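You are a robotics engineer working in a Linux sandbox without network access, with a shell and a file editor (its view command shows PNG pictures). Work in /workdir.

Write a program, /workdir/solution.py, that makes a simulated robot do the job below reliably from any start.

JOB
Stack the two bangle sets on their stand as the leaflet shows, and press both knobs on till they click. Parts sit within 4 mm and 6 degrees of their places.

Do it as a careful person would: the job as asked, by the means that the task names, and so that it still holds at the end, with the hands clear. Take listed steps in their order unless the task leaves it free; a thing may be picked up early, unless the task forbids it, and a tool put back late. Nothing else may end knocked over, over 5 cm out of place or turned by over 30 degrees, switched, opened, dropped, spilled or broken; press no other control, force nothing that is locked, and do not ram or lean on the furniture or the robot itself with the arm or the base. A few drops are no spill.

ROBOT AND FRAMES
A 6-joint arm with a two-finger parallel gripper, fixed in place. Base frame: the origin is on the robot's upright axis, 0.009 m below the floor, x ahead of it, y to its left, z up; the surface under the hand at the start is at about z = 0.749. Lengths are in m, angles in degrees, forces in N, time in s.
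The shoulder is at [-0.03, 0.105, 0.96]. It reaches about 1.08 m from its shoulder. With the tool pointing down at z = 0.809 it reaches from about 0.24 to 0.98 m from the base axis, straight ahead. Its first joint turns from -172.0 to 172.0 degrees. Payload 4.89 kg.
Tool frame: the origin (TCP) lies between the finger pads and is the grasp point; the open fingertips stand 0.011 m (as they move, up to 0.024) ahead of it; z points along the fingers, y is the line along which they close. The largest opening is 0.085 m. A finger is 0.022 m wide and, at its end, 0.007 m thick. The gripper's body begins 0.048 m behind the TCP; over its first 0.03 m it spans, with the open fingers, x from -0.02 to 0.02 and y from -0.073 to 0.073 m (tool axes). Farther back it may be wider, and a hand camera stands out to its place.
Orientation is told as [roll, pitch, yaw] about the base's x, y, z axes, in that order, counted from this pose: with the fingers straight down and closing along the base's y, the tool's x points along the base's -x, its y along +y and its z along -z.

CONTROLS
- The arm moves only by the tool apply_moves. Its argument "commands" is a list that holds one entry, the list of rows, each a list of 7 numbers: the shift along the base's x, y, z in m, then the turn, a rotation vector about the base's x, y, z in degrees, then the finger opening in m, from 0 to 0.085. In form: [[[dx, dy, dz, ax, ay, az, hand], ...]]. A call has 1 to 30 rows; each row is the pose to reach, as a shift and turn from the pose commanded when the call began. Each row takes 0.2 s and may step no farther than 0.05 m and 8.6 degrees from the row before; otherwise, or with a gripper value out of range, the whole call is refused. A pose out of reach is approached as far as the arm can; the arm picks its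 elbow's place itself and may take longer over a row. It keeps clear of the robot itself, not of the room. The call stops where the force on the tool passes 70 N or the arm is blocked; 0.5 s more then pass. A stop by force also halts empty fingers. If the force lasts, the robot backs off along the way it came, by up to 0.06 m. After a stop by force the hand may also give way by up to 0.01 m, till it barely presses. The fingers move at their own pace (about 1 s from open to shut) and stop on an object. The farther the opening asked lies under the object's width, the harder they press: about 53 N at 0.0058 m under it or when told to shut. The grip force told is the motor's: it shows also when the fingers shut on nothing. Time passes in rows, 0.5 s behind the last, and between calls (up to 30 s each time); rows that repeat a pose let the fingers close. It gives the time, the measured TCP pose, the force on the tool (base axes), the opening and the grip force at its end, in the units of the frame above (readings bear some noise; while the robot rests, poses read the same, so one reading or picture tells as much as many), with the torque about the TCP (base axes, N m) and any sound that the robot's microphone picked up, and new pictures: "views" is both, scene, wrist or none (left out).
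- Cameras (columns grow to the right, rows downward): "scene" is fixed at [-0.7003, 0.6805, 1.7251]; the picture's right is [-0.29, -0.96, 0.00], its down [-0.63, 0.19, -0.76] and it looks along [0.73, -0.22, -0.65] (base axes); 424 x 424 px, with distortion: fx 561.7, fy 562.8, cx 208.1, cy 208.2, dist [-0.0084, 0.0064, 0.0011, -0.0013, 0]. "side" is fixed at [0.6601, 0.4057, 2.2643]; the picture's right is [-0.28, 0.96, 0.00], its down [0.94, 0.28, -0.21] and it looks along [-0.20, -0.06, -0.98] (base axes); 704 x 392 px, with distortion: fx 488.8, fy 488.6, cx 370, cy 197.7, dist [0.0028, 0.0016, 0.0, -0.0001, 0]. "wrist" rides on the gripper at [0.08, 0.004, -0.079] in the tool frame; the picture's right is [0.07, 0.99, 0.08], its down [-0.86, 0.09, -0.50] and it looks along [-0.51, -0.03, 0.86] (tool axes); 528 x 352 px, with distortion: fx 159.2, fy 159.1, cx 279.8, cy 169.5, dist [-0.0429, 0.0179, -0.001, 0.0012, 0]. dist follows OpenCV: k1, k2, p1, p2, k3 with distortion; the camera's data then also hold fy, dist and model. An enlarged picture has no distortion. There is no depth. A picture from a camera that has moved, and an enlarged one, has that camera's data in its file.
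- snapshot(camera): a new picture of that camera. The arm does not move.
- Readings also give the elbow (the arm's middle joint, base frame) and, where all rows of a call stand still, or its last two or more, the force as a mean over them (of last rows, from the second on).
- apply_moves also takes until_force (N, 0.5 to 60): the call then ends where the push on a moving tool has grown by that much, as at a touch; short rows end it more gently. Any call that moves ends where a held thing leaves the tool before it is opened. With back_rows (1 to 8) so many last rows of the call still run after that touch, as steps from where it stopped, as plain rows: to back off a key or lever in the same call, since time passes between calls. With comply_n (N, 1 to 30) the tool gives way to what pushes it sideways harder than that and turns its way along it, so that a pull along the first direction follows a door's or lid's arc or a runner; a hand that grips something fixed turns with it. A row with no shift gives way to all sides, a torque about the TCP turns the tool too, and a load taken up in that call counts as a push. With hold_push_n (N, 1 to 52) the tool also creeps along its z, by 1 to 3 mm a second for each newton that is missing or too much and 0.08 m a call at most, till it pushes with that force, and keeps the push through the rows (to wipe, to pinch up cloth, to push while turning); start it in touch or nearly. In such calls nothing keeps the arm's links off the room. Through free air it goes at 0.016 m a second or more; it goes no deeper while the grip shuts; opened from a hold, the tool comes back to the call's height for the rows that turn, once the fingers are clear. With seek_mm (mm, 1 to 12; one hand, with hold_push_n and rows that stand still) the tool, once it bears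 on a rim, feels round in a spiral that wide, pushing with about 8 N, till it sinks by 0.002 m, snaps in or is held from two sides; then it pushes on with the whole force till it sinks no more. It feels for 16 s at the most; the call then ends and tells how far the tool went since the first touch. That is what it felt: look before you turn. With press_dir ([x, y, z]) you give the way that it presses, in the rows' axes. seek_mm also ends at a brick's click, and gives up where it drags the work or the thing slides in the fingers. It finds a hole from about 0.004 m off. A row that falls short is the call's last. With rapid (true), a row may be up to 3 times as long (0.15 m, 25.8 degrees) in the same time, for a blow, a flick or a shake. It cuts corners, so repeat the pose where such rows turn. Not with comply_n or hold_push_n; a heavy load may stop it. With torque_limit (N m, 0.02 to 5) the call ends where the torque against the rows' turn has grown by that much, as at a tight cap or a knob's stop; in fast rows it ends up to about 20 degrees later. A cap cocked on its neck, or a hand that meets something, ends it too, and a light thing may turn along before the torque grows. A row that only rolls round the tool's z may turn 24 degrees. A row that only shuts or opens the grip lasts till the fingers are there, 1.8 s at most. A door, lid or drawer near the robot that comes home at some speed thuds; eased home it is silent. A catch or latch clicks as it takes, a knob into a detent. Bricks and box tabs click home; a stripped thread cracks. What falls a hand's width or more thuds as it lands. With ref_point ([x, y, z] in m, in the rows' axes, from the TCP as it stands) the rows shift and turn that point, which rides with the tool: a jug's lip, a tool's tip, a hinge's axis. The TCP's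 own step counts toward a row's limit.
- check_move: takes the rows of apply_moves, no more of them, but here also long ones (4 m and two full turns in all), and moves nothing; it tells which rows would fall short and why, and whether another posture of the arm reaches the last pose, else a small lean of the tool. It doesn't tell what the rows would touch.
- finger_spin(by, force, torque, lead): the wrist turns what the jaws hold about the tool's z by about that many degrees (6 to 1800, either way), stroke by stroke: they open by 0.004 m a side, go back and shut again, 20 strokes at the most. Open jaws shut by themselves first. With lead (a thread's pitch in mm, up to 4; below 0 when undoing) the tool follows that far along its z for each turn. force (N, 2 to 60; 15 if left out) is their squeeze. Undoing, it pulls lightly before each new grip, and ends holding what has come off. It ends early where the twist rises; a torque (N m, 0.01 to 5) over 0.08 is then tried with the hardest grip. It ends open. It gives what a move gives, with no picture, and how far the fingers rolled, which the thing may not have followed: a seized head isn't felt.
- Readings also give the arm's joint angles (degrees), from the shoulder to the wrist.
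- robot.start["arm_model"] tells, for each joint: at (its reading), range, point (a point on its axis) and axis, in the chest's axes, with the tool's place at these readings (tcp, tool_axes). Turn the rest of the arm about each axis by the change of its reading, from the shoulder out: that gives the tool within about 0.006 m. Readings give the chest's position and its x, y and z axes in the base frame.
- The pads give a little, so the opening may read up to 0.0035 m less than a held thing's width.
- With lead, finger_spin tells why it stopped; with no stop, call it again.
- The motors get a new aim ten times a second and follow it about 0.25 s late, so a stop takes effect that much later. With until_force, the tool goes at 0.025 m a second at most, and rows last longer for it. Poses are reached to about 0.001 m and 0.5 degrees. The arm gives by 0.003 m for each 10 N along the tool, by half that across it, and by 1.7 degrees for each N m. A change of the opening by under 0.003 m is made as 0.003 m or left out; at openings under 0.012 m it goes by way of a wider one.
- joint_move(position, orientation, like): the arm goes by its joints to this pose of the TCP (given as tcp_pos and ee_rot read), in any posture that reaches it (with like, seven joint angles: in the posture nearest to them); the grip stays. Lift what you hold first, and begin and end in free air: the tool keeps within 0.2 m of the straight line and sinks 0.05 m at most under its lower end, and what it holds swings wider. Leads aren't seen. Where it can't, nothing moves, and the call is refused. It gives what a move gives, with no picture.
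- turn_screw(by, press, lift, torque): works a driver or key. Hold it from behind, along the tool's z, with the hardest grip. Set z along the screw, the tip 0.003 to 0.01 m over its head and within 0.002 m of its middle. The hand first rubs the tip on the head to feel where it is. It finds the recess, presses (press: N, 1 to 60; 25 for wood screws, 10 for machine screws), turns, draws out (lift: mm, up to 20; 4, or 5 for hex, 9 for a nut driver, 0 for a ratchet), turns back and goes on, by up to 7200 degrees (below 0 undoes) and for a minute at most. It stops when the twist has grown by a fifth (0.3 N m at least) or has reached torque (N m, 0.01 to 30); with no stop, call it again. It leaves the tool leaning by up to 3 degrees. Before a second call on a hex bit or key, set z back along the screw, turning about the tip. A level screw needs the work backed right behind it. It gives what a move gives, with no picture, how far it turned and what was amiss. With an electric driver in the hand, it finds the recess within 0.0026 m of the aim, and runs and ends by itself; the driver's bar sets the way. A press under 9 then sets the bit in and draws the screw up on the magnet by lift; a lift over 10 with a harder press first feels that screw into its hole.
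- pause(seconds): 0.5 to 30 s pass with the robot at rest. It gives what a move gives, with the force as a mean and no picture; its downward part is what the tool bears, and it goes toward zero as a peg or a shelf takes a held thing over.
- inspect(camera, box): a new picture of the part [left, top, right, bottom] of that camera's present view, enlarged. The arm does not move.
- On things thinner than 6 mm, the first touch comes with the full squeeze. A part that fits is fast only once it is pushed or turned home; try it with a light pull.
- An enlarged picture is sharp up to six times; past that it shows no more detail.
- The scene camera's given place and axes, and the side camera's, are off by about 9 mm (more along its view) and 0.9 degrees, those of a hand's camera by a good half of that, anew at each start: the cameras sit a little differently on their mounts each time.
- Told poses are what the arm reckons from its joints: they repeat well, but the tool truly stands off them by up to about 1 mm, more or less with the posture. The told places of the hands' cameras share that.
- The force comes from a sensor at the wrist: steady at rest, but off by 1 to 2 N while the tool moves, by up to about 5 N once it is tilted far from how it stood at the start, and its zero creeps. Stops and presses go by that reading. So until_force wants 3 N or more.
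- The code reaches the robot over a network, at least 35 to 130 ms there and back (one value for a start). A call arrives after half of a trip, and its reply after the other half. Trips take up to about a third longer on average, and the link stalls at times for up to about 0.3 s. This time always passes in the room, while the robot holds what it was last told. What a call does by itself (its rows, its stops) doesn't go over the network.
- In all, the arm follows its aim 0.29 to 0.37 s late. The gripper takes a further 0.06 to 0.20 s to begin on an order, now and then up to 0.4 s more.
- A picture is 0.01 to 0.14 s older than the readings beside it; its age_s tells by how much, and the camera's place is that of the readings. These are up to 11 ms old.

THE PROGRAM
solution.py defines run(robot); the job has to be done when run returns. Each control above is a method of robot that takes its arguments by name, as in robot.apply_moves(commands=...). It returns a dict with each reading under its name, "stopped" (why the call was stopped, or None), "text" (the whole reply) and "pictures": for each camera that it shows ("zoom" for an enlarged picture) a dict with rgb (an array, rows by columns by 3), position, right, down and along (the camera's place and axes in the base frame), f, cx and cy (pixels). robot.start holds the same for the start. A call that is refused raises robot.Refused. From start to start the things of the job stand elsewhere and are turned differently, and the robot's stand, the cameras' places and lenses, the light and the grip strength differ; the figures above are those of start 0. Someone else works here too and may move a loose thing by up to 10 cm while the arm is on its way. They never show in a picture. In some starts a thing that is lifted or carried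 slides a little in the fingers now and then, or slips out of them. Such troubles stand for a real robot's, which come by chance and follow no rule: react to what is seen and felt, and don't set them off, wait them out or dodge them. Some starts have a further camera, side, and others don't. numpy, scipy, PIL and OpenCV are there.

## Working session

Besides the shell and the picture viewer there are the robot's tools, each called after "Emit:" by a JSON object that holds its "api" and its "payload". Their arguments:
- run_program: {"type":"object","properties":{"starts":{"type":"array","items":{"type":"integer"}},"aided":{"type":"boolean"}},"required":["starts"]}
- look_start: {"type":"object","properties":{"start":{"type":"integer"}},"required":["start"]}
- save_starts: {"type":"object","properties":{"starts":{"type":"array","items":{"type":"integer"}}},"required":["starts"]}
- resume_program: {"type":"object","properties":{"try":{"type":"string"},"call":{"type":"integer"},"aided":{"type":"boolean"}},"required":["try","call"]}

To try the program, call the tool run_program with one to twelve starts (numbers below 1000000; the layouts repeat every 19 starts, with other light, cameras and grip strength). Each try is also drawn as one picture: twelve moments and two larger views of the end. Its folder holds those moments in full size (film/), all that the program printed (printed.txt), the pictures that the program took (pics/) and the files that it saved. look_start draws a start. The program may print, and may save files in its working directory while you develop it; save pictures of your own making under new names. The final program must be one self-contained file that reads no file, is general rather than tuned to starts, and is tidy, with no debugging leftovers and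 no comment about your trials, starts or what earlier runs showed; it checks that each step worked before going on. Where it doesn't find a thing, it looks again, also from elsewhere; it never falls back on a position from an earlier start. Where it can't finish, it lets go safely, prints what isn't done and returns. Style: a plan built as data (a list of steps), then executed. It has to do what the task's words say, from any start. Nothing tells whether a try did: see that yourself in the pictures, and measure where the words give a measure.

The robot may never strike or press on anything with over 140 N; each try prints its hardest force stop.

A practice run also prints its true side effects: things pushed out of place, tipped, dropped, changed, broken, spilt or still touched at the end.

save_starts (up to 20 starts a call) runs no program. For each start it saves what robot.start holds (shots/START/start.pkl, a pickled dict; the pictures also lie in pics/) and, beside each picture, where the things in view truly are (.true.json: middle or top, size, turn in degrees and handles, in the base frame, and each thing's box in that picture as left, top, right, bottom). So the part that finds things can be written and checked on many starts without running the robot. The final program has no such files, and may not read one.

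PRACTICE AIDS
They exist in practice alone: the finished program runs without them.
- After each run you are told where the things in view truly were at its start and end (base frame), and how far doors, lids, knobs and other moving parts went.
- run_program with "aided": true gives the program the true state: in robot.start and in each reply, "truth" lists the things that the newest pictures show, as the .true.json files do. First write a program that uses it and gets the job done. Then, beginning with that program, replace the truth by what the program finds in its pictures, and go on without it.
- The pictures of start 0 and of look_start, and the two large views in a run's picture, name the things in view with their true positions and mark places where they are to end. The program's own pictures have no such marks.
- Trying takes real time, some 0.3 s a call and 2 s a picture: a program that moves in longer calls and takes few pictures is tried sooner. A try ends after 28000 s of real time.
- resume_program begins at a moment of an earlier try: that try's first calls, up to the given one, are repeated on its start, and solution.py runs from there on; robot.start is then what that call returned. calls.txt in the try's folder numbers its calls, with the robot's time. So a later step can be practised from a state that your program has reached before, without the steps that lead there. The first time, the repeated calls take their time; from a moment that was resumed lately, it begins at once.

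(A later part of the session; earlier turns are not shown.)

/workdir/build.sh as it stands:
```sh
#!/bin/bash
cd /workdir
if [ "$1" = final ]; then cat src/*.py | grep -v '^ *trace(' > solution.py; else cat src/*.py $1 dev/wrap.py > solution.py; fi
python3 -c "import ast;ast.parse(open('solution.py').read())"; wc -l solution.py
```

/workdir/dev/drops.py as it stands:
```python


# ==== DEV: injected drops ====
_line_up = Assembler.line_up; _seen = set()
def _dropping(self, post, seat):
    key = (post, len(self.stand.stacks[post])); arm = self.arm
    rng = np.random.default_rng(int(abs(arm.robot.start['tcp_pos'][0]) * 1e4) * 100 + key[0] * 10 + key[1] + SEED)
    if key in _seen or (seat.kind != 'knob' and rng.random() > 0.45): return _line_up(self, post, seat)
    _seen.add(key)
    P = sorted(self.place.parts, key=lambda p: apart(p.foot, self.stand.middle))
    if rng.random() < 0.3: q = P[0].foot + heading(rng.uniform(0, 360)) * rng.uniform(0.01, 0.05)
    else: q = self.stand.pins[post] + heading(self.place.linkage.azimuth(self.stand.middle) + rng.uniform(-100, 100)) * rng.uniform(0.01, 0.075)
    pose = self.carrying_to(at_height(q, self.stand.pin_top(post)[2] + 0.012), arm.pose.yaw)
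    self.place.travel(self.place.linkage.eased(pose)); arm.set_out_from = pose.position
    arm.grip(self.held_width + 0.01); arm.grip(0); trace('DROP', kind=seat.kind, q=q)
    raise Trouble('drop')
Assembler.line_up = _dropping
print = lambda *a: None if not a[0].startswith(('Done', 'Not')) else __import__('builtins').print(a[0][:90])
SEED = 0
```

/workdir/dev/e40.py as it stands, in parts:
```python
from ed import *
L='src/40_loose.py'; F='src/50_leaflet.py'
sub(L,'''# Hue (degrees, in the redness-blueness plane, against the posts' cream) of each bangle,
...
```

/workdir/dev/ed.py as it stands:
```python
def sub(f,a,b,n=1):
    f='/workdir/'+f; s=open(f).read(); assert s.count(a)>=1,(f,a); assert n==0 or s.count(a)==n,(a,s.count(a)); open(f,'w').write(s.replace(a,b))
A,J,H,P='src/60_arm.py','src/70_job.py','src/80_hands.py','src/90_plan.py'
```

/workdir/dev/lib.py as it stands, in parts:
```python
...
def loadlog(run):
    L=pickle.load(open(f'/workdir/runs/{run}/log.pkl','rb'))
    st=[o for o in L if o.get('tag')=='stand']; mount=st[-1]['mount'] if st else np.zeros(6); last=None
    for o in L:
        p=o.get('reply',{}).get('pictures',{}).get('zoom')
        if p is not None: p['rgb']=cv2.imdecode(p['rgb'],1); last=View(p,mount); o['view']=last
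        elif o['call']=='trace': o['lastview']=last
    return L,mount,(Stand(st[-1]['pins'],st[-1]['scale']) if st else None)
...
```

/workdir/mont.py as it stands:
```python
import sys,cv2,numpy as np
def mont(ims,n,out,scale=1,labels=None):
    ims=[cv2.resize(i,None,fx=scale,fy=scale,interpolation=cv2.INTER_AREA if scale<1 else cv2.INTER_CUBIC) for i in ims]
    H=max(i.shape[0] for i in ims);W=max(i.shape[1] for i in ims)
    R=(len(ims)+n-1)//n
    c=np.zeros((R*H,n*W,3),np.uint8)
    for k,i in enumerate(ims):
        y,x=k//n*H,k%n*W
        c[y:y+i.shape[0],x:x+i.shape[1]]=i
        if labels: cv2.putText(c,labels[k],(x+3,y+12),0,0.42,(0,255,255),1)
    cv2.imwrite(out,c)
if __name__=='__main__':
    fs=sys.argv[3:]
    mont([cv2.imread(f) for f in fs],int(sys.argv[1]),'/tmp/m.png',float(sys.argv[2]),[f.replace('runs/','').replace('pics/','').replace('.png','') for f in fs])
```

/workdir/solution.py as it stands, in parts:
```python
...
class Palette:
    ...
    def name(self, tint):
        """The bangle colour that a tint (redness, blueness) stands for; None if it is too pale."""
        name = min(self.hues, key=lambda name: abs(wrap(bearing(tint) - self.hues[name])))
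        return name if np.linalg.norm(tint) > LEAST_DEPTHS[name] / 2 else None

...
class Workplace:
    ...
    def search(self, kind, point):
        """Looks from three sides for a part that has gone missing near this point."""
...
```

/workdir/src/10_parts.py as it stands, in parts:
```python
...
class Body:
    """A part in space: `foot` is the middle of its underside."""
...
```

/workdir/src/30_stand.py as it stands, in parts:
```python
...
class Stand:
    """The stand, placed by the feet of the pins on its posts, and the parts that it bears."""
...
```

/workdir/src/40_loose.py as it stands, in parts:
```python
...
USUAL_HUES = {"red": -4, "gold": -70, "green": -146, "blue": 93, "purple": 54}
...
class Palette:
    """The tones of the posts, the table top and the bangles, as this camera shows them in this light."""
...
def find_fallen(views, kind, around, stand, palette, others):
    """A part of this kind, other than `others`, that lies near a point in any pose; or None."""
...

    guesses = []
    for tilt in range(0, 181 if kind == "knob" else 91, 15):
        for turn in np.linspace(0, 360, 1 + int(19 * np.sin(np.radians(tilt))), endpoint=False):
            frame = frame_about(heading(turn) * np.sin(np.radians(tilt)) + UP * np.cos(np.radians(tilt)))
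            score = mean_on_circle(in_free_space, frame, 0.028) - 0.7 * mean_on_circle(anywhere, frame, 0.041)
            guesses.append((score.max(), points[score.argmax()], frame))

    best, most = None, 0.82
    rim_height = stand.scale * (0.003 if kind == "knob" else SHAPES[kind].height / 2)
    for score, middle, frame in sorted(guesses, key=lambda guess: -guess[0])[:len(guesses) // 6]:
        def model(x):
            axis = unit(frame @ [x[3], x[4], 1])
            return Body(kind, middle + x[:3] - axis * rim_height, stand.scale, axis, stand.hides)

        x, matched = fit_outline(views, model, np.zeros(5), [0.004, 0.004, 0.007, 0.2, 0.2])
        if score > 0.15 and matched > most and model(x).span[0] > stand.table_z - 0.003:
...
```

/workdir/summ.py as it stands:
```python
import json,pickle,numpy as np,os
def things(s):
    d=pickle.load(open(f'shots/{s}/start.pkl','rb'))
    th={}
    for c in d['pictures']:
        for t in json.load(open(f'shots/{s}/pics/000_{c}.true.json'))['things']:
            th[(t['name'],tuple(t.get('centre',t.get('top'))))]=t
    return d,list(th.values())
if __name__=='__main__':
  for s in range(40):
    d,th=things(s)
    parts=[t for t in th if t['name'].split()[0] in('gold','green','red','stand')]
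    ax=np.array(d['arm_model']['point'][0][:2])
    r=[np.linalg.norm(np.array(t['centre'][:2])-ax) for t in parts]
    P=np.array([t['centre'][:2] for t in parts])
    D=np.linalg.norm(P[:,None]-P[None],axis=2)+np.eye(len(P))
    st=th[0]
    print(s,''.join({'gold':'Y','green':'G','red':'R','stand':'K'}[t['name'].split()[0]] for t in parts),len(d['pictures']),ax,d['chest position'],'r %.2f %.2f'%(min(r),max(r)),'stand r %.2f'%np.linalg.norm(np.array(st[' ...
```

```bash
cd /workdir/dev && cat lib.py | head -80 && cat > t38.py <<'E'
from lib import *
import os
def job(d,ns):
    L,mount,st=loadlog(d); V=[]; T=[]
    pal=Palette([o['view'] for o in L if 'view' in o][:13],st,{**USUAL_HUES,**dict(zip(["gold","green","red"],[o["hue"] for o in L if o.get("tag")=="icon"][-5:]))})
    for o in L:
        if 'view' in o: V.append(o['view']); T.append(o['reply'].get('truth') or []); n=o['n']
        if o.get('tag')=='fallen' and n in ns:
            S=Stand(o['_pins'],st.scale,tuple(o['_stacks'])); oth=[Body(k,f,st.scale) for k,f in o['_others']]; info={}
            sys.modules['lib'].trace=lambda tag,**k: info.update(k)
            b=find_fallen(V[-3:],o['kind'],o['_around'],S,pal,oth)
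            print(d,n,o['_around'].round(3),b and ((b.foot+b.axis*b.height/2).round(3),b.tilt),info['most'])
            print({(x['name'],tuple(np.round(x['centre'],3))) for x in sum(T[-3:],[]) if o['kind'] in x['name']}, S.pins.round(3))
job('027_start69',[325]); job('026_start67',[450,472,483])
E
timeout 500 python3 t38.py
```

```text
import glob,sys,pickle,json,time
sys.path.insert(0,'/workdir')
for _f in sorted(glob.glob('/workdir/src/*.py')): exec(compile(open(_f).read(),_f,'exec'))
from mont import mont
from summ import things
np.set_printoptions(precision=4,suppress=True,linewidth=170)
def loadpics(run,mount):
    V=[]
    for f in sorted(glob.glob(f'/workdir/runs/{run}/pics/*_zoom.png')):
        j=json.load(open(f[:-3]+'json')); j['rgb']=cv2.imread(f)[...,::-1].copy(); V.append(View(j,mount))
    return V
def draw(view,bodies,k=2,crop=True):
    im=cv2.resize(view.rgb[...,::-1].copy(),None,fx=k,fy=k,interpolation=cv2.INTER_CUBIC); A=[]
    for b in bodies:
        for q in (view.project(b.points(b.outline(view)))+0.5)*k-0.5: cv2.circle(im,tuple(np.round(q).astype(int)),1,(255,255,0),-1); A.append(q)
    if crop and A:
        A=np.array(A); a=np.maximum(A.min(0)-25,0).astype(int); b=(A.max(0)+25).astype(int); im=im[a[1]:b[1],a[0]:b[0]]
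    return im
def calib(D,st,verbose=False):
    mount=np.zeros(6); sc=st['size'][0]/0.22; a=heading(st['yaw'])
    known=at_height(st['centre'],0.85)+np.outer([-1,1],a)*0.055; S=[]
    P=known; s=1
    for _ in range(2):
      S=[]
      for o in D:
        if o['tag']!='cal': continue
        v=View(o['pic'],mount); p=find_pin_pair(v,P[0,2]-0.005*s,s,0.25)
        if p is None: print('no pair'); continue
        S.append((v,v.project(like_order(p,known)+UP*0.005*s)))
      P,err=solve_mount(S,mount,known); s=apart(*P)/0.11
    if verbose: print(len(S),mount[:3]*1e3,'err',err.max().round(5),'dxy',(P.mean(0)[:2]-st['centre'][:2])*1e3,'scale %.4f'%(s/sc),'dz %.1f'%((P[0,2]-0.105*s-st['foot_top_z'][0])*1e3))
    return mount,P,s,P[0,2]-0.105*s

JET=cv2.applyColorMap(np.arange(256,dtype=np.uint8)[None],cv2.COLORMAP_JET)[0].tolist()
def plotmap(C,z0,TT):
    im=np.zeros((600,560,3),np.uint8); px=lambda p:(int((p[0]+0.6)*280),int((1.25-p[1])*280))
    for q in C.free_spots: cv2.circle(im,px(q),1,(60,60,60),-1)
    for q in C.tree.data: cv2.circle(im,px(q),2,JET[int(np.clip((q[2]-z0)/0.3*255,0,255))],-1)
    for t in TT:
        b=cv2.boxPoints(((t['centre'][0]*1e3,t['centre'][1]*1e3),(t['size'][0]*1e3,t['size'][1]*1e3),t['yaw']))/1e3
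        cv2.polylines(im,[np.array([px(q) for q in b])],True,(255,255,255))
        if t['size'][2]>0.04: cv2.putText(im,'%.2f'%t['size'][2],px(t['centre']),0,0.45,(255,0,255))
    cv2.circle(im,px([.06,0]),8,(0,255,0)); return im

def trace(*a,**k): pass
def loadlog(run):
    L=pickle.load(open(f'/workdir/runs/{run}/log.pkl','rb'))
    st=[o for o in L if o.get('tag')=='stand']; mount=st[-1]['mount'] if st else np.zeros(6); last=None
    for o in L:
        p=o.get('reply',{}).get('pictures',{}).get('zoom')
        if p is not None: p['rgb']=cv2.imdecode(p['rgb'],1); last=View(p,mount); o['view']=last
        elif o['call']=='trace': o['lastview']=last
    return L,mount,(Stand(st[-1]['pins'],st[-1]['scale']) if st else None)
def find_pin_pair(v,z,s,k): return post_pair(find_pins(v,z,s),s,k)
def replay(run,n=13):
    L,mount,st=loadlog(run)
    class R: start=L[0]['reply']; Refused=KeyError
    W=Workplace(R); W.camera.mount[:]=mount; W.views=[o['view'] for o in L if 'view' in o][:n]
    if st is None:
        pairs=[p for p in (find_pin_pair(v,0.845,1,0.2) for v in W.views) if p is not None]; print([p.mean(0)[:2] for p in pairs])
        st=Stand(max(pairs,key=lambda p:sum(apart(p.mean(0),q.mean(0))<0.03 for q in pairs)),1.0)
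    W.stand=st; W.map_table()
    TT=list({(t['name'],tuple(np.round(t['centre'],2))):t for o in L[:30] for t in o.get('reply',{}).get('truth') or [] if 'centre' in t}.values())
    return L,W,TT
def recal(run):
    mount=np.zeros(6); A=loadpics(run,mount); V=A[13:22]
    pairs=[p for p in (find_pin_pair(v,0.845,1,0.25) for v in V) if p is not None]; middles=pairs[0]+UP*0.005; scale=1
    for _ in range(2):
        pairs = [find_pin_pair(v, middles[0, 2] - 0.005 * scale, scale, 0.25) for v in V]
        S=[(view, view.project(like_order(pair, middles) + UP * 0.005 * scale)) for view, pair in zip(V, pairs) if pair is not None]
        middles,e=solve_mount(S,mount,middles); scale=apart(*middles)/0.11
    return A,Stand(middles-UP*0.005*scale,scale),e
027_start69 325 [0.367 0.325 0.745] (array([0.397, 0.364, 0.764]), 110.3871482762727) 0.8463151208146568
{('stand knob', (np.float64(0.542), np.float64(0.236), np.float64(0.762))), ('stand knob', (np.float64(0.786), np.float64(0.122), np.float64(0.762)))} [[0.339 0.273 0.838]
 [0.419 0.337 0.838]]
026_start67 450 [0.544 0.684 0.737] None 0.82
{('stand knob', (np.float64(0.616), np.float64(0.071), np.float64(0.754))), ('stand knob', (np.float64(0.546), np.float64(0.676), np.float64(0.76)))} [[0.551 0.458 0.83 ]
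 [0.64  0.51  0.83 ]]
026_start67 472 [0.546 0.678 0.737] None 0.82
{('stand knob', (np.float64(0.616), np.float64(0.071), np.float64(0.754))), ('stand knob', (np.float64(0.546), np.float64(0.676), np.float64(0.76)))} [[0.551 0.458 0.83 ]
 [0.64  0.51  0.83 ]]
026_start67 483 [0.545 0.682 0.737] (array([0.546, 0.676, 0.76 ]), 14.866640540061573) 0.8923298278929352
{('stand knob', (np.float64(0.616), np.float64(0.071), np.float64(0.754))), ('stand knob', (np.float64(0.546), np.float64(0.676), np.float64(0.76)))} [[0.551 0.458 0.83 ]
 [0.64  0.51  0.83 ]]
```

```bash
cd /workdir && python3 - <<'E'
import sys; sys.path.insert(0,'dev')
from ed import *
sub('src/40_loose.py','best, most = None, 0.82','best, most = None, 0.85')
E
./build.sh dev/drops.py
```

```text
1693 solution.py
```

Emit:
{"api": "run_program", "payload": {"starts": [71,67,66,64], "aided": true}}

```text
start 71: the program ran to its end; ended at 797 s after 413 calls; force stops 0; side effects: none; picture: runs/029_start71/film.png
truly, at the start (base frame, m): bangle stand middle [0.416, 0.402, 0.807], turned -51.0 degrees; gold bangle middle [0.315, 0.562, 0.757], turned -103.0 degrees; gold bangle middle [0.449, 0.106, 0.757], turned -4.0 degrees; green bangle middle [0.309, 0.822, 0.755], turned 139.0 degrees; green bangle middle [0.557, 0.081, 0.755], turned 23.0 degrees; red bangle middle [0.52, 0.442, 0.755], turned -73.0 degrees; red bangle middle [0.659, 0.083, 0.755], turned 65.0 degrees; green bangle middle [0.123, 0.736, 0.755], turned 112.0 degrees; green bangle middle [0.523, 0.575, 0.755], turned -105.0 degrees; gold bangle middle [0.092, 0.532, 0.757], turned 73.0 degrees; gold bangle middle [0.278, 0.331, 0.757], turned -86.0 degrees; stand knob middle [0.163, 0.612, 0.767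], turned -94.0 degrees; stand knob middle [0.524, 0.237, 0.767], turned 32.0 degrees; purple bangle middle [0.396, 0.7, 0.755], turned 158.0 degrees
truly, at the end (base frame, m): bangle stand middle [0.416, 0.401, 0.807], turned -51.0 degrees; gold bangle middle [0.452, 0.355, 0.782], turned -99.0 degrees; gold bangle middle [0.453, 0.356, 0.841], turned -2.0 degrees; green bangle middle [0.378, 0.446, 0.825], turned 135.0 degrees; green bangle middle [0.452, 0.355, 0.798], turned 25.0 degrees; red bangle middle [0.379, 0.447, 0.812], turned -75.0 degrees; red bangle middle [0.453, 0.356, 0.812], turned 68.0 degrees; green bangle middle [0.453, 0.356, 0.825], turned 115.0 degrees; green bangle middle [0.378, 0.447, 0.798], turned -111.0 degrees; gold bangle middle [0.378, 0.446, 0.841], turned 72.0 degrees; gold bangle middle [0.379, 0.447, 0.782], turned -83.0 degrees; stand knob middle [0.453, 0.356, 0.874], turned -123.0 degrees; stand knob middle [0.379, 0.447, 0.874], turned 20.0 degrees
Done: gold, green, red, green, gold and both knobs.

start 67: the program ran to its end; ended at 1075 s after 560 calls; force stops 0; side effects: none; picture: runs/029_start67/film.png
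truly, at the start (base frame, m): bangle stand middle [0.596, 0.484, 0.788], turned -150.0 degrees; gold bangle middle [0.662, 0.143, 0.745], turned -24.0 degrees; gold bangle middle [0.257, 0.627, 0.745], turned -20.0 degrees; green bangle middle [0.293, 0.339, 0.743], turned -2.0 degrees; green bangle middle [0.819, 0.099, 0.743], turned 107.0 degrees; red bangle middle [0.363, 0.397, 0.743], turned 119.0 degrees; red bangle middle [0.378, 0.622, 0.743], turned 83.0 degrees; green bangle middle [0.621, 0.321, 0.743], turned 173.0 degrees; green bangle middle [0.511, 0.548, 0.743], turned -2.0 degrees; gold bangle middle [0.58, 0.247, 0.745], turned 90.0 degrees; gold bangle middle [0.917, 0.255, 0.745], turned -13.0 degrees; stand knob middle [0.196, 0.391, 0.754], turned 154.0 degrees; stand knob middle [0.616, 0.071, 0.754], turned 36.0 degrees; toothpaste tube middle [0.458, 0.1, 0.82], turned -161.0 degrees; purple bangle middle [0.524, 0.722, 0.743], turned -175.0 degrees
truly, at the end (base frame, m): bangle stand middle [0.596, 0.484, 0.788], turned -150.0 degrees; gold bangle middle [0.552, 0.458, 0.767], turned -22.0 degrees; gold bangle middle [0.641, 0.511, 0.767], turned 82.0 degrees; green bangle middle [0.552, 0.459, 0.804], turned -7.0 degrees; green bangle middle [0.639, 0.51, 0.804], turned 111.0 degrees; red bangle middle [0.553, 0.458, 0.792], turned -61.0 degrees; red bangle middle [0.64, 0.51, 0.792], turned 72.0 degrees; green bangle middle [0.553, 0.459, 0.78], turned -32.0 degrees; green bangle middle [0.641, 0.511, 0.78], turned 52.0 degrees; gold bangle middle [0.552, 0.458, 0.818], turned -130.0 degrees; gold bangle middle [0.64, 0.51, 0.818], turned -29.0 degrees; stand knob middle [0.552, 0.458, 0.846], turned 147.0 degrees; stand knob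 middle [0.64, 0.51, 0.846], turned 39.0 degrees; leaflet middle [0.799, 0.656, 0.872], turned -52.0 degrees; blue bangle middle [0.8, 0.325, 0.743], turned 159.0 degrees; purple bangle middle [0.52, 0.723, 0.743], turned -173.0 degrees
Done: gold, green, red, green, gold and both knobs.

start 66: the program ran to its end; ended at 861 s after 459 calls; force stops 0; side effects: none; picture: runs/029_start66/film.png
truly, at the start (base frame, m): bangle stand middle [0.287, 0.577, 0.798], turned -36.0 degrees; gold bangle middle [0.481, 0.608, 0.75], turned -151.0 degrees; gold bangle middle [0.294, 0.727, 0.75], turned -55.0 degrees; green bangle middle [0.035, 0.803, 0.749], turned -131.0 degrees; green bangle middle [0.577, 0.382, 0.749], turned -58.0 degrees; red bangle middle [0.727, 0.363, 0.749], turned 48.0 degrees; red bangle middle [0.309, 0.426, 0.749], turned -98.0 degrees; green bangle middle [0.54, 0.473, 0.749], turned -116.0 degrees; green bangle middle [0.181, 0.428, 0.749], turned -65.0 degrees; gold bangle middle [0.012, 0.611, 0.75], turned 87.0 degrees; gold bangle middle [0.132, 0.966, 0.75], turned -38.0 degrees; stand knob middle [-0.08, 0.687, 0.76], turned -42.0 degrees; stand knob middle [0.38, 0.66, 0.76], turned 164.0 degrees; spray bottle middle [0.468, 0.243, 0.877], turned -43.0 degrees; face wash tube middle [0.598, 0.144, 0.836], turned -115.0 degrees; blue bangle middle [0.558, 0.56, 0.749], turned -170.0 degrees
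truly, at the end (base frame, m): bangle stand middle [0.288, 0.576, 0.798], turned -36.0 degrees; gold bangle middle [0.243, 0.609, 0.775], turned -155.0 degrees; gold bangle middle [0.333, 0.545, 0.775], turned -56.0 degrees; green bangle middle [0.333, 0.544, 0.815], turned -132.0 degrees; green bangle middle [0.244, 0.608, 0.815], turned -59.0 degrees; red bangle middle [0.242, 0.61, 0.802], turned 51.0 degrees; red bangle middle [0.332, 0.543, 0.802], turned -102.0 degrees; green bangle middle [0.242, 0.609, 0.789], turned 62.0 degrees; green bangle middle [0.333, 0.543, 0.789], turned 141.0 degrees; gold bangle middle [0.333, 0.544, 0.83], turned 87.0 degrees; gold bangle middle [0.243, 0.609, 0.83], turned -34.0 degrees; stand knob middle [0.243, 0.609, 0.862], turned -31.0 degrees; stand knob middle [0.333, 0.543, 0.862], turned 165.0 degrees; purple bangle middle [0.191, 0.853, 0.749], turned 140.0 degrees; leaflet middle [0.521, 0.808, 0.868], turned -35.0 degrees
Done: gold, green, red, green, gold and both knobs.

start 64: the program ran to its end; ended at 1099 s after 566 calls; force stops 0; side effects: none; picture: runs/029_start64/film.png
truly, at the start (base frame, m): bangle stand middle [0.245, 0.403, 0.802], turned -110.0 degrees; gold bangle middle [0.285, 0.653, 0.755], turned 41.0 degrees; gold bangle middle [0.529, 0.293, 0.755], turned -35.0 degrees; green bangle middle [0.493, 0.377, 0.753], turned 19.0 degrees; green bangle middle [0.071, 0.435, 0.753], turned 174.0 degrees; red bangle middle [-0.063, 0.496, 0.753], turned -111.0 degrees; red bangle middle [0.388, 0.482, 0.753], turned -135.0 degrees; green bangle middle [0.402, 0.156, 0.753], turned -132.0 degrees; green bangle middle [0.311, 0.548, 0.753], turned -5.0 degrees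; gold bangle middle [0.173, 0.622, 0.755], turned 18.0 degrees; gold bangle middle [0.065, 0.714, 0.755], turned 93.0 degrees; stand knob middle [-0.073, 0.685, 0.764], turned -61.0 degrees; stand knob middle [0.661, 0.258, 0.764], turned -109.0 degrees
truly, at the end (base frame, m): bangle stand middle [0.244, 0.401, 0.802], turned -110.0 degrees; gold bangle middle [0.264, 0.455, 0.779], turned 37.0 degrees; gold bangle middle [0.225, 0.35, 0.835], turned -39.0 degrees; green bangle middle [0.225, 0.348, 0.82], turned 23.0 degrees; green bangle middle [0.225, 0.348, 0.794], turned 178.0 degrees; red bangle middle [0.264, 0.454, 0.807], turned -108.0 degrees; red bangle middle [0.224, 0.348, 0.807], turned -137.0 degrees; green bangle middle [0.264, 0.454, 0.82], turned -137.0 degrees; green bangle middle [0.263, 0.455, 0.794], turned -101.0 degrees; gold bangle middle [0.224, 0.349, 0.779], turned 41.0 degrees; gold bangle middle [0.264, 0.453, 0.835], turned 98.0 degrees; stand knob middle [0.225, 0.349, 0.866], turned -41.0 degrees; stand knob middle [0.264, 0.453, 0.866], turned -42.0 degrees
Done: gold, green, red, green, gold and both knobs.
```

```bash
cd /workdir && ./build.sh final && python3 - <<'E'
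import ast,re,builtins
s=open('solution.py').read(); t=ast.parse(s)
print('long lines',[(i+1,len(l)) for i,l in enumerate(s.splitlines()) if len(l)>115])
print('suspicious',[l for l in s.splitlines() if re.search(r'trace|truth|open\(|pickle|DEV|debug|TODO|start \d',l)])
names={}
for n in ast.walk(t):
    if isinstance(n,ast.Name): names[n.id]=names.get(n.id,0)+1
    if isinstance(n,ast.Attribute): names[n.attr]=names.get(n.attr,0)+1
    if isinstance(n,ast.keyword) and n.arg: names[n.arg]=names.get(n.arg,0)+1
print('unused defs',[n.name for n in ast.walk(t) if isinstance(n,(ast.FunctionDef,ast.ClassDef)) and n.name not in names and not n.name.startswith('__')])
print('const once',[k for k,v in names.items() if k.isupper() and v==1 and not hasattr(__import__('cv2'),k)])
print('imports unused',[a.asname or a.name for n in ast.walk(t) if isinstance(n,(ast.Import,ast.ImportFrom)) for a in n.names if (a.asname or a.name) not in names])
for f in ast.walk(t):
    if isinstance(f,ast.FunctionDef):
        st={n.id for n in ast.walk(f) if isinstance(n,ast.Name) and isinstance(n.ctx,ast.Store)}|{a.arg for a in f.args.args}
        ld={n.id for n in ast.walk(f) if isinstance(n,ast.Name) and isinstance(n.ctx,ast.Load)}
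        u=st-ld-{'_','self'}
        if u: print(f.name,u)
import solution
E
rm -rf __pycache__
```

```text
1627 solution.py
long lines []
suspicious []
unused defs ['run']
const once []
imports unused []
```

Emit:
{"api": "run_program", "payload": {"starts": [76,77,78,79,80,81,82,83,84,85,86,87]}}

```text
start 76: the program ran to its end; ended at 625 s after 345 calls; force stops 0; side effects: none; picture: runs/030_start76/film.png
truly, at the start (base frame, m): bangle stand middle [0.246, 0.369, 0.801], turned 37.0 degrees; gold bangle middle [0.542, 0.352, 0.756], turned 38.0 degrees; gold bangle middle [0.483, 0.437, 0.756], turned -144.0 degrees; green bangle middle [0.345, 0.286, 0.755], turned 171.0 degrees; green bangle middle [0.101, 0.474, 0.755], turned -167.0 degrees; red bangle middle [0.616, 0.121, 0.755], turned -89.0 degrees; red bangle middle [0.1, 0.639, 0.755], turned -9.0 degrees; green bangle middle [0.281, 0.533, 0.755], turned 161.0 degrees; green bangle middle [0.588, -0.064, 0.755], turned 167.0 degrees; gold bangle middle [0.322, 0.101, 0.756], turned 44.0 degrees; gold bangle middle [0.511, 0.156, 0.756], turned 169.0 degrees; stand knob middle [0.423, 0.352, 0.765], turned -146.0 degrees; stand knob middle [0.828, 0.13, 0.765], turned -180.0 degrees; spray bottle middle [-0.086, 0.751, 0.884], turned 70.0 degrees; purple bangle middle [0.338, 0.661, 0.755], turned 142.0 degrees
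truly, at the end (base frame, m): bangle stand middle [0.246, 0.369, 0.801], turned 37.0 degrees; gold bangle middle [0.204, 0.338, 0.831], turned 39.0 degrees; gold bangle middle [0.203, 0.337, 0.779], turned -141.0 degrees; green bangle middle [0.205, 0.338, 0.793], turned 170.0 degrees; green bangle middle [0.204, 0.337, 0.818], turned -173.0 degrees; red bangle middle [0.288, 0.401, 0.805], turned -85.0 degrees; red bangle middle [0.204, 0.338, 0.805], turned -8.0 degrees; green bangle middle [0.288, 0.401, 0.793], turned 180.0 degrees; green bangle middle [0.288, 0.4, 0.818], turned 173.0 degrees; gold bangle middle [0.288, 0.4, 0.779], turned 51.0 degrees; gold bangle middle [0.287, 0.4, 0.831], turned -69.0 degrees; stand knob middle [0.204, 0.337, 0.861], turned -149.0 degrees; stand knob middle [0.288, 0.401, 0.861], turned -177.0 degrees
put a gold bangle on post 2 as layer 1: the part was no longer in its place
put a gold bangle on post 1 as layer 5: stopped in row 5: the held thing left the tool; the commanded pose is now the measured one
put a gold bangle on post 2 as layer 5: stopped in row 9: the held thing left the tool; the commanded pose is now the measured one
Done: gold, green, red, green, gold and both knobs.

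start 77: the program ran to its end; ended at 543 s after 307 calls; force stops 0; side effects: none; picture: runs/030_start77/film.png
truly, at the start (base frame, m): bangle stand middle [0.49, 0.378, 0.8], turned 25.0 degrees; gold bangle middle [0.298, 0.532, 0.756], turned 61.0 degrees; gold bangle middle [0.473, 0.55, 0.756], turned 163.0 degrees; green bangle middle [0.216, 0.461, 0.754], turned 42.0 degrees; green bangle middle [0.432, 0.184, 0.754], turned 140.0 degrees; red bangle middle [0.356, 0.453, 0.754], turned -21.0 degrees; red bangle middle [0.335, 0.211, 0.754], turned -91.0 degrees; green bangle middle [0.282, 0.784, 0.754], turned 177.0 degrees; green bangle middle [0.222, 0.621, 0.754], turned 38.0 degrees; gold bangle middle [0.721, 0.235, 0.756], turned 114.0 degrees; gold bangle middle [0.6, 0.24, 0.756], turned 108.0 degrees; stand knob middle [0.433, 0.622, 0.765], turned -128.0 degrees; stand knob middle [0.529, 0.018, 0.765], turned 73.0 degrees
truly, at the end (base frame, m): bangle stand middle [0.489, 0.378, 0.8], turned 24.0 degrees; gold bangle middle [0.441, 0.357, 0.83], turned 55.0 degrees; gold bangle middle [0.44, 0.356, 0.778], turned 158.0 degrees; green bangle middle [0.538, 0.4, 0.792], turned 42.0 degrees; green bangle middle [0.442, 0.357, 0.792], turned 134.0 degrees; red bangle middle [0.441, 0.357, 0.804], turned -27.0 degrees; red bangle middle [0.538, 0.399, 0.804], turned -89.0 degrees; green bangle middle [0.537, 0.399, 0.816], turned 179.0 degrees; green bangle middle [0.442, 0.358, 0.816], turned 42.0 degrees; gold bangle middle [0.537, 0.4, 0.83], turned 113.0 degrees; gold bangle middle [0.538, 0.4, 0.778], turned 100.0 degrees; stand knob middle [0.442, 0.357, 0.859], turned -129.0 degrees; stand knob middle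 [0.537, 0.4, 0.859], turned 77.0 degrees; leaflet middle [0.692, 0.607, 0.873], turned -48.0 degrees; blue bangle middle [0.664, 0.403, 0.754], turned 103.0 degrees
put a gold bangle on post 2 as layer 1: the part was no longer in its place
Done: gold, green, red, green, gold and both knobs.

start 78: the program ran to its end; ended at 541 s after 312 calls; force stops 0; side effects: none; picture: runs/030_start78/film.png
truly, at the start (base frame, m): bangle stand middle [0.371, 0.416, 0.803], turned -36.0 degrees; gold bangle middle [0.432, 0.553, 0.754], turned -68.0 degrees; gold bangle middle [0.478, 0.222, 0.754], turned 77.0 degrees; green bangle middle [0.528, 0.506, 0.753], turned -152.0 degrees; green bangle middle [0.176, 0.753, 0.753], turned 5.0 degrees; red bangle middle [0.093, 0.655, 0.753], turned 111.0 degrees; red bangle middle [0.322, 0.304, 0.753], turned 177.0 degrees; green bangle middle [0.345, 0.196, 0.753], turned -113.0 degrees; green bangle middle [0.295, 0.577, 0.753], turned 132.0 degrees; gold bangle middle [0.692, 0.117, 0.754], turned -88.0 degrees; gold bangle middle [0.015, 0.428, 0.754], turned 85.0 degrees; stand knob middle [0.166, 0.442, 0.764], turned -50.0 degrees; stand knob middle [0.531, 0.332, 0.764], turned -135.0 degrees; purple bangle middle [0.351, 0.726, 0.753], turned 108.0 degrees; blue bangle middle [0.649, 0.408, 0.753], turned 180.0 degrees; leaflet middle [0.747, 0.577, 0.877], turned -61.0 degrees
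truly, at the end (base frame, m): bangle stand middle [0.372, 0.417, 0.803], turned -36.0 degrees; gold bangle middle [0.326, 0.452, 0.779], turned -57.0 degrees; gold bangle middle [0.419, 0.384, 0.779], turned 76.0 degrees; green bangle middle [0.418, 0.382, 0.794], turned -155.0 degrees; green bangle middle [0.418, 0.383, 0.821], turned 6.0 degrees; red bangle middle [0.418, 0.383, 0.808], turned 107.0 degrees; red bangle middle [0.326, 0.451, 0.808], turned -178.0 degrees; green bangle middle [0.325, 0.452, 0.821], turned -111.0 degrees; green bangle middle [0.325, 0.451, 0.794], turned 161.0 degrees; gold bangle middle [0.418, 0.383, 0.837], turned -85.0 degrees; gold bangle middle [0.325, 0.451, 0.837], turned 81.0 degrees; stand knob middle [0.418, 0.383, 0.869], turned -48.0 degrees; stand knob middle [0.325, 0.451, 0.869], turned -133.0 degrees; blue bangle middle [0.649, 0.408, 0.753], turned 180.0 degrees
put a gold bangle on post 1 as layer 1: the part was no longer in its place
Done: gold, green, red, green, gold and both knobs.

start 79: the program ran to its end; ended at 513 s after 297 calls; force stops 0; side effects: none; picture: runs/030_start79/film.png
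truly, at the start (base frame, m): bangle stand middle [0.514, -0.275, 0.803], turned -20.0 degrees; gold bangle middle [0.639, -0.096, 0.755], turned -124.0 degrees; gold bangle middle [0.749, -0.082, 0.755], turned -67.0 degrees; green bangle middle [0.451, -0.081, 0.753], turned -142.0 degrees; green bangle middle [0.509, 0.136, 0.753], turned -175.0 degrees; red bangle middle [0.441, -0.647, 0.753], turned -170.0 degrees; red bangle middle [0.936, 0.037, 0.753], turned -152.0 degrees; green bangle middle [0.744, -0.382, 0.753], turned -14.0 degrees; green bangle middle [0.761, 0.101, 0.753], turned -140.0 degrees; gold bangle middle [0.499, -0.46, 0.755], turned -83.0 degrees; gold bangle middle [0.6, -0.584, 0.755], turned 114.0 degrees; stand knob middle [0.65, 0.258, 0.764], turned 6.0 degrees; stand knob middle [0.727, -0.573, 0.764], turned -40.0 degrees
truly, at the end (base frame, m): bangle stand middle [0.514, -0.275, 0.803], turned -20.0 degrees; gold bangle middle [0.568, -0.294, 0.779], turned -126.0 degrees; gold bangle middle [0.461, -0.256, 0.836], turned -68.0 degrees; green bangle middle [0.461, -0.257, 0.794], turned -140.0 degrees; green bangle middle [0.462, -0.256, 0.821], turned -174.0 degrees; red bangle middle [0.461, -0.256, 0.807], turned -170.0 degrees; red bangle middle [0.568, -0.294, 0.807], turned -149.0 degrees; green bangle middle [0.567, -0.295, 0.794], turned -18.0 degrees; green bangle middle [0.568, -0.294, 0.821], turned -141.0 degrees; gold bangle middle [0.461, -0.256, 0.779], turned -81.0 degrees; gold bangle middle [0.567, -0.295, 0.836], turned 118.0 degrees; stand knob middle [0.568, -0.295, 0.867], turned 12.0 degrees; stand knob middle [0.461, -0.256, 0.867], turned -39.0 degrees
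Done: gold, green, red, green, gold and both knobs.

start 80: the program ran to its end; ended at 497 s after 291 calls; force stops 0; side effects: none; picture: runs/030_start80/film.png
truly, at the start (base frame, m): bangle stand middle [0.289, 0.556, 0.798], turned 29.0 degrees; gold bangle middle [0.019, 0.573, 0.752], turned 4.0 degrees; gold bangle middle [0.591, 0.152, 0.752], turned -121.0 degrees; green bangle middle [0.091, 0.672, 0.751], turned 149.0 degrees; green bangle middle [0.362, 0.187, 0.751], turned -175.0 degrees; red bangle middle [0.259, 0.284, 0.751], turned -19.0 degrees; red bangle middle [0.461, 0.356, 0.751], turned -127.0 degrees; green bangle middle [-0.08, 0.657, 0.751], turned 114.0 degrees; green bangle middle [0.173, 0.613, 0.751], turned 136.0 degrees; gold bangle middle [0.066, 0.451, 0.752], turned -49.0 degrees; gold bangle middle [0.489, 0.496, 0.752], turned -40.0 degrees; stand knob middle [0.077, 0.843, 0.762], turned -115.0 degrees; stand knob middle [0.689, 0.274, 0.762], turned 155.0 degrees; blue bangle middle [0.535, 0.422, 0.751], turned 122.0 degrees
truly, at the end (base frame, m): bangle stand middle [0.289, 0.556, 0.798], turned 29.0 degrees; gold bangle middle [0.337, 0.582, 0.83], turned 5.0 degrees; gold bangle middle [0.242, 0.529, 0.83], turned -126.0 degrees; green bangle middle [0.242, 0.53, 0.79], turned 149.0 degrees; green bangle middle [0.337, 0.582, 0.815], turned -172.0 degrees; red bangle middle [0.243, 0.531, 0.803], turned -14.0 degrees; red bangle middle [0.337, 0.582, 0.803], turned -131.0 degrees; green bangle middle [0.242, 0.531, 0.815], turned 111.0 degrees; green bangle middle [0.337, 0.583, 0.79], turned 131.0 degrees; gold bangle middle [0.243, 0.529, 0.776], turned -43.0 degrees; gold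 bangle middle [0.338, 0.581, 0.776], turned -43.0 degrees; stand knob middle [0.337, 0.582, 0.86], turned -113.0 degrees; stand knob middle [0.242, 0.53, 0.86], turned 150.0 degrees; purple bangle middle [0.183, 0.74, 0.751], turned 115.0 degrees; leaflet middle [0.449, 0.799, 0.887], turned -42.0 degrees
Done: gold, green, red, green, gold and both knobs.

start 81: the program ran to its end; ended at 537 s after 303 calls; force stops 0; side effects: none; picture: runs/030_start81/film.png
truly, at the start (base frame, m): bangle stand middle [0.396, 0.486, 0.8], turned -23.0 degrees; gold bangle middle [0.237, 0.602, 0.753], turned -108.0 degrees; gold bangle middle [0.45, 0.279, 0.753], turned -79.0 degrees; green bangle middle [0.36, 0.699, 0.752], turned 48.0 degrees; green bangle middle [0.146, 0.461, 0.752], turned -115.0 degrees; red bangle middle [0.034, 0.585, 0.752], turned 91.0 degrees; red bangle middle [0.529, 0.37, 0.752], turned -132.0 degrees; green bangle middle [0.487, 0.637, 0.752], turned -131.0 degrees; green bangle middle [0.323, 0.393, 0.752], turned 68.0 degrees; gold bangle middle [0.764, 0.357, 0.753], turned 92.0 degrees; gold bangle middle [0.686, 0.259, 0.753], turned -163.0 degrees; stand knob middle [0.097, 0.898, 0.763], turned 97.0 degrees; stand knob middle [0.633, 0.347, 0.763], turned -35.0 degrees; toilet roll middle [0.722, 0.035, 0.794], turned 83.0 degrees
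truly, at the end (base frame, m): bangle stand middle [0.396, 0.486, 0.8], turned -23.0 degrees; gold bangle middle [0.345, 0.509, 0.777], turned -113.0 degrees; gold bangle middle [0.447, 0.465, 0.777], turned -82.0 degrees; green bangle middle [0.346, 0.508, 0.818], turned 49.0 degrees; green bangle middle [0.446, 0.464, 0.818], turned -111.0 degrees; red bangle middle [0.447, 0.465, 0.805], turned 88.0 degrees; red bangle middle [0.346, 0.509, 0.805], turned -134.0 degrees; green bangle middle [0.446, 0.465, 0.792], turned -130.0 degrees; green bangle middle [0.345, 0.509, 0.792], turned 67.0 degrees; gold bangle middle [0.447, 0.465, 0.832], turned 92.0 degrees; gold bangle middle [0.346, 0.507, 0.832], turned -166.0 degrees; stand knob middle [0.447, 0.465, 0.863], turned 95.0 degrees; stand knob middle [0.346, 0.508, 0.863], turned -37.0 degrees; blue bangle middle [0.669, 0.523, 0.752], turned 149.0 degrees
put a red bangle on post 1 as layer 3: the part was no longer in its place
Done: gold, green, red, green, gold and both knobs.

start 82: the program ran to its end; ended at 546 s after 307 calls; force stops 0; side effects: none; picture: runs/030_start82/film.png
truly, at the start (base frame, m): bangle stand middle [0.57, 0.351, 0.795], turned -60.0 degrees; gold bangle middle [0.387, 0.496, 0.747], turned 126.0 degrees; gold bangle middle [0.722, 0.046, 0.747], turned -14.0 degrees; green bangle middle [0.641, 0.464, 0.746], turned 119.0 degrees; green bangle middle [0.33, 0.701, 0.746], turned -139.0 degrees; red bangle middle [0.733, 0.292, 0.746], turned -55.0 degrees; red bangle middle [0.488, 0.256, 0.746], turned 93.0 degrees; green bangle middle [0.612, 0.733, 0.746], turned 72.0 degrees; green bangle middle [0.787, 0.124, 0.746], turned -168.0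 degrees; gold bangle middle [0.495, 0.573, 0.747], turned 15.0 degrees; gold bangle middle [0.312, 0.585, 0.747], turned -83.0 degrees; stand knob middle [0.224, 0.457, 0.757], turned -9.0 degrees; stand knob middle [0.657, 0.138, 0.757], turned 157.0 degrees
truly, at the end (base frame, m): bangle stand middle [0.57, 0.351, 0.795], turned -60.0 degrees; gold bangle middle [0.599, 0.301, 0.772], turned 135.0 degrees; gold bangle middle [0.598, 0.302, 0.828], turned -10.0 degrees; green bangle middle [0.598, 0.302, 0.786], turned 117.0 degrees; green bangle middle [0.542, 0.4, 0.813], turned -140.0 degrees; red bangle middle [0.542, 0.4, 0.8], turned -51.0 degrees; red bangle middle [0.598, 0.302, 0.8], turned 89.0 degrees; green bangle middle [0.598, 0.302, 0.813], turned 74.0 degrees; green bangle middle [0.542, 0.4, 0.786], turned -170.0 degrees; gold bangle middle [0.542, 0.4, 0.772], turned 11.0 degrees; gold bangle middle [0.542, 0.4, 0.828], turned -80.0 degrees; stand knob middle [0.542, 0.4, 0.859], turned -5.0 degrees; stand knob middle [0.598, 0.302, 0.859], turned 154.0 degrees; purple bangle middle [0.591, 0.607, 0.746], turned 177.0 degrees; leaflet middle [0.853, 0.531, 0.862], turned -54.0 degrees
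put a red bangle on post 1 as layer 3: the part was no longer in its place
Done: gold, green, red, green, gold and both knobs.

start 83: the program ran to its end; ended at 525 s after 303 calls; force stops 0; side effects: none; picture: runs/030_start83/film.png
truly, at the start (base frame, m): bangle stand middle [0.245, 0.403, 0.802], turned -110.0 degrees; gold bangle middle [0.285, 0.653, 0.755], turned 41.0 degrees; gold bangle middle [0.529, 0.293, 0.755], turned -35.0 degrees; green bangle middle [0.493, 0.377, 0.753], turned 19.0 degrees; green bangle middle [0.071, 0.435, 0.753], turned 174.0 degrees; red bangle middle [-0.063, 0.496, 0.753], turned -111.0 degrees; red bangle middle [0.388, 0.482, 0.753], turned -135.0 degrees; green bangle middle [0.402, 0.156, 0.753], turned -132.0 degrees; green bangle middle [0.311, 0.548, 0.753], turned -5.0 degrees; gold bangle middle [0.173, 0.622, 0.755], turned 18.0 degrees; gold bangle middle [0.065, 0.714, 0.755], turned 93.0 degrees; stand knob middle [-0.073, 0.685, 0.764], turned -61.0 degrees; stand knob middle [0.661, 0.258, 0.764], turned -109.0 degrees; henna box middle [-0.089, 0.844, 0.796], turned 0.0 degrees
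truly, at the end (base frame, m): bangle stand middle [0.245, 0.403, 0.802], turned -110.0 degrees; gold bangle middle [0.263, 0.455, 0.779], turned 23.0 degrees; gold bangle middle [0.226, 0.35, 0.835], turned -38.0 degrees; green bangle middle [0.227, 0.35, 0.82], turned 16.0 degrees; green bangle middle [0.265, 0.455, 0.794], turned 173.0 degrees; red bangle middle [0.265, 0.454, 0.807], turned -109.0 degrees; red bangle middle [0.227, 0.35, 0.807], turned -134.0 degrees; green bangle middle [0.265, 0.455, 0.82], turned -135.0 degrees; green bangle middle [0.226, 0.349, 0.794], turned 27.0 degrees; gold bangle middle [0.227, 0.351, 0.779], turned 14.0 degrees; gold bangle middle [0.264, 0.455, 0.835], turned 95.0 degrees; stand knob middle [0.226, 0.35, 0.866], turned -57.0 degrees; stand knob middle [0.264, 0.455, 0.866], turned -111.0 degrees
Done: gold, green, red, green, gold and both knobs.

start 84: the program ran to its end; ended at 498 s after 293 calls; force stops 0; side effects: none; picture: runs/030_start84/film.png
truly, at the start (base frame, m): bangle stand middle [0.555, 0.347, 0.796], turned -55.0 degrees; gold bangle middle [0.449, 0.504, 0.75], turned -166.0 degrees; gold bangle middle [0.492, 0.214, 0.75], turned -84.0 degrees; green bangle middle [0.335, 0.425, 0.748], turned -42.0 degrees; green bangle middle [0.41, 0.27, 0.748], turned 50.0 degrees; red bangle middle [0.662, 0.152, 0.748], turned 31.0 degrees; red bangle middle [0.908, 0.155, 0.748], turned -131.0 degrees; green bangle middle [0.649, -0.014, 0.748], turned -33.0 degrees; green bangle middle [0.613, 0.477, 0.748], turned 23.0 degrees; gold bangle middle [0.56, 0.544, 0.75], turned 151.0 degrees; gold bangle middle [0.709, 0.331, 0.75], turned 7.0 degrees; stand knob middle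 [0.404, 0.626, 0.759], turned -145.0 degrees; stand knob middle [0.421, 0.117, 0.759], turned -30.0 degrees
truly, at the end (base frame, m): bangle stand middle [0.555, 0.347, 0.796], turned -55.0 degrees; gold bangle middle [0.524, 0.391, 0.827], turned -168.0 degrees; gold bangle middle [0.523, 0.392, 0.774], turned -87.0 degrees; green bangle middle [0.523, 0.392, 0.813], turned -46.0 degrees; green bangle middle [0.586, 0.303, 0.788], turned 48.0 degrees; red bangle middle [0.524, 0.392, 0.8], turned 27.0 degrees; red bangle middle [0.586, 0.304, 0.8], turned -137.0 degrees; green bangle middle [0.586, 0.303, 0.813], turned -30.0 degrees; green bangle middle [0.524, 0.392, 0.788], turned 20.0 degrees; gold bangle middle [0.586, 0.302, 0.827], turned 153.0 degrees; gold bangle middle [0.585, 0.303, 0.774], turned 8.0 degrees; stand knob middle [0.586, 0.303, 0.858], turned -159.0 degrees; stand knob middle [0.524, 0.392, 0.858], turned -29.0 degrees; blue bangle middle [0.759, 0.222, 0.748], turned 77.0 degrees
Done: gold, green, red, green, gold and both knobs.

start 85: the program ran to its end; ended at 559 s after 329 calls; force stops 0; side effects: none; picture: runs/030_start85/film.png
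truly, at the start (base frame, m): bangle stand middle [0.287, 0.577, 0.798], turned -36.0 degrees; gold bangle middle [0.481, 0.608, 0.75], turned -151.0 degrees; gold bangle middle [0.295, 0.727, 0.75], turned -55.0 degrees; green bangle middle [0.035, 0.803, 0.749], turned -131.0 degrees; green bangle middle [0.577, 0.382, 0.749], turned -58.0 degrees; red bangle middle [0.727, 0.363, 0.749], turned 48.0 degrees; red bangle middle [0.31, 0.426, 0.749], turned -98.0 degrees; green bangle middle [0.54, 0.473, 0.749], turned -116.0 degrees; green bangle middle [0.181, 0.428, 0.749], turned -65.0 degrees; gold bangle middle [0.012, 0.611, 0.75], turned 87.0 degrees; gold bangle middle [0.132, 0.965, 0.75], turned -38.0 degrees; stand knob middle [-0.079, 0.687, 0.76], turned -42.0 degrees; stand knob middle [0.38, 0.659, 0.76], turned 164.0 degrees
truly, at the end (base frame, m): bangle stand middle [0.287, 0.577, 0.798], turned -36.0 degrees; gold bangle middle [0.241, 0.61, 0.775], turned -148.0 degrees; gold bangle middle [0.331, 0.544, 0.775], turned -58.0 degrees; green bangle middle [0.332, 0.545, 0.815], turned -133.0 degrees; green bangle middle [0.242, 0.61, 0.815], turned -60.0 degrees; red bangle middle [0.241, 0.61, 0.802], turned 46.0 degrees; red bangle middle [0.332, 0.545, 0.802], turned -101.0 degrees; green bangle middle [0.241, 0.611, 0.789], turned -118.0 degrees; green bangle middle [0.332, 0.545, 0.789], turned -62.0 degrees; gold bangle middle [0.333, 0.545, 0.83], turned 90.0 degrees; gold bangle middle [0.243, 0.61, 0.83], turned -34.0 degrees; stand knob middle [0.242, 0.61, 0.862], turned -31.0 degrees; stand knob middle [0.332, 0.544, 0.862], turned 161.0 degrees; purple bangle middle [0.191, 0.853, 0.749], turned 140.0 degrees; leaflet middle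 [0.521, 0.808, 0.868], turned -35.0 degrees
put a gold bangle on post 2 as layer 1: stopped in row 8: the held thing left the tool; the commanded pose is now the measured one
Done: gold, green, red, green, gold and both knobs.

start 86: the program ran to its end; ended at 570 s after 313 calls; force stops 0; side effects: none; picture: runs/030_start86/film.png
truly, at the start (base frame, m): bangle stand middle [0.596, 0.484, 0.788], turned -150.0 degrees; gold bangle middle [0.662, 0.143, 0.745], turned -24.0 degrees; gold bangle middle [0.257, 0.627, 0.745], turned -20.0 degrees; green bangle middle [0.293, 0.339, 0.743], turned -2.0 degrees; green bangle middle [0.819, 0.099, 0.743], turned 107.0 degrees; red bangle middle [0.363, 0.397, 0.743], turned 119.0 degrees; red bangle middle [0.378, 0.622, 0.743], turned 83.0 degrees; green bangle middle [0.621, 0.321, 0.743], turned 173.0 degrees; green bangle middle [0.511, 0.548, 0.743], turned -2.0 degrees; gold bangle middle [0.58, 0.247, 0.745], turned 90.0 degrees; gold bangle middle [0.917, 0.255, 0.745], turned -13.0 degrees; stand knob middle [0.196, 0.391, 0.754], turned 154.0 degrees; stand knob middle [0.616, 0.071, 0.754], turned 36.0 degrees; toothpaste tube middle [0.458, 0.1, 0.82], turned -161.0 degrees
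truly, at the end (base frame, m): bangle stand middle [0.596, 0.484, 0.788], turned -150.0 degrees; gold bangle middle [0.64, 0.509, 0.767], turned -24.0 degrees; gold bangle middle [0.552, 0.457, 0.818], turned -19.0 degrees; green bangle middle [0.552, 0.458, 0.804], turned 3.0 degrees; green bangle middle [0.64, 0.51, 0.804], turned 100.0 degrees; red bangle middle [0.552, 0.459, 0.792], turned 124.0 degrees; red bangle middle [0.64, 0.51, 0.792], turned 82.0 degrees; green bangle middle [0.641, 0.509, 0.78], turned 176.0 degrees; green bangle middle [0.552, 0.458, 0.78], turned 0.0 degrees; gold bangle middle [0.552, 0.458, 0.767], turned 90.0 degrees; gold bangle middle [0.641, 0.51, 0.818], turned -10.0 degrees; stand knob middle [0.552, 0.458, 0.846], turned 152.0 degrees; stand knob middle [0.64, 0.51, 0.846], turned 34.0 degrees; leaflet middle [0.799, 0.656, 0.872], turned -52.0 degrees; purple bangle middle [0.524, 0.722, 0.743], turned -175.0 degrees; blue bangle middle [0.8, 0.325, 0.743], turned 159.0 degrees
put a green bangle on post 2 as layer 4: stopped in row 16: the held thing left the tool; the commanded pose is now the measured one
Done: gold, green, red, green, gold and both knobs.

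start 87: the program ran to its end; ended at 504 s after 302 calls; force stops 0; side effects: none; picture: runs/030_start87/film.png
truly, at the start (base frame, m): bangle stand middle [0.386, 0.463, 0.8], turned -140.0 degrees; gold bangle middle [0.402, 0.714, 0.753], turned 38.0 degrees; gold bangle middle [0.647, 0.262, 0.753], turned 14.0 degrees; green bangle middle [0.835, 0.285, 0.751], turned -168.0 degrees; green bangle middle [0.388, 0.312, 0.751], turned 37.0 degrees; red bangle middle [0.357, 0.634, 0.751], turned -139.0 degrees; red bangle middle [0.132, 0.515, 0.751], turned 20.0 degrees; green bangle middle [0.064, 0.693, 0.751], turned 24.0 degrees; green bangle middle [0.611, 0.622, 0.751], turned -84.0 degrees; gold bangle middle [0.24, 0.762, 0.753], turned 31.0 degrees; gold bangle middle [0.56, 0.419, 0.753], turned 134.0 degrees; stand knob middle [0.207, 0.536, 0.762], turned 129.0 degrees; stand knob middle [0.603, 0.33, 0.762], turned 118.0 degrees; purple bangle middle [0.378, 0.813, 0.751], turned 121.0 degrees
truly, at the end (base frame, m): bangle stand middle [0.386, 0.463, 0.8], turned -140.0 degrees; gold bangle middle [0.43, 0.498, 0.777], turned 45.0 degrees; gold bangle middle [0.344, 0.427, 0.832], turned 13.0 degrees; green bangle middle [0.428, 0.498, 0.818], turned -168.0 degrees; green bangle middle [0.343, 0.427, 0.791], turned 32.0 degrees; red bangle middle [0.343, 0.428, 0.804], turned -141.0 degrees; red bangle middle [0.429, 0.498, 0.804], turned 43.0 degrees; green bangle middle [0.344, 0.427, 0.817], turned 27.0 degrees; green bangle middle [0.429, 0.498, 0.791], turned -82.0 degrees; gold bangle middle [0.428, 0.498, 0.832], turned 35.0 degrees; gold bangle middle [0.343, 0.428, 0.777], turned 137.0 degrees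; stand knob middle [0.344, 0.427, 0.863], turned 129.0 degrees; stand knob middle [0.429, 0.498, 0.863], turned 120.0 degrees
Done: gold, green, red, green, gold and both knobs.
```

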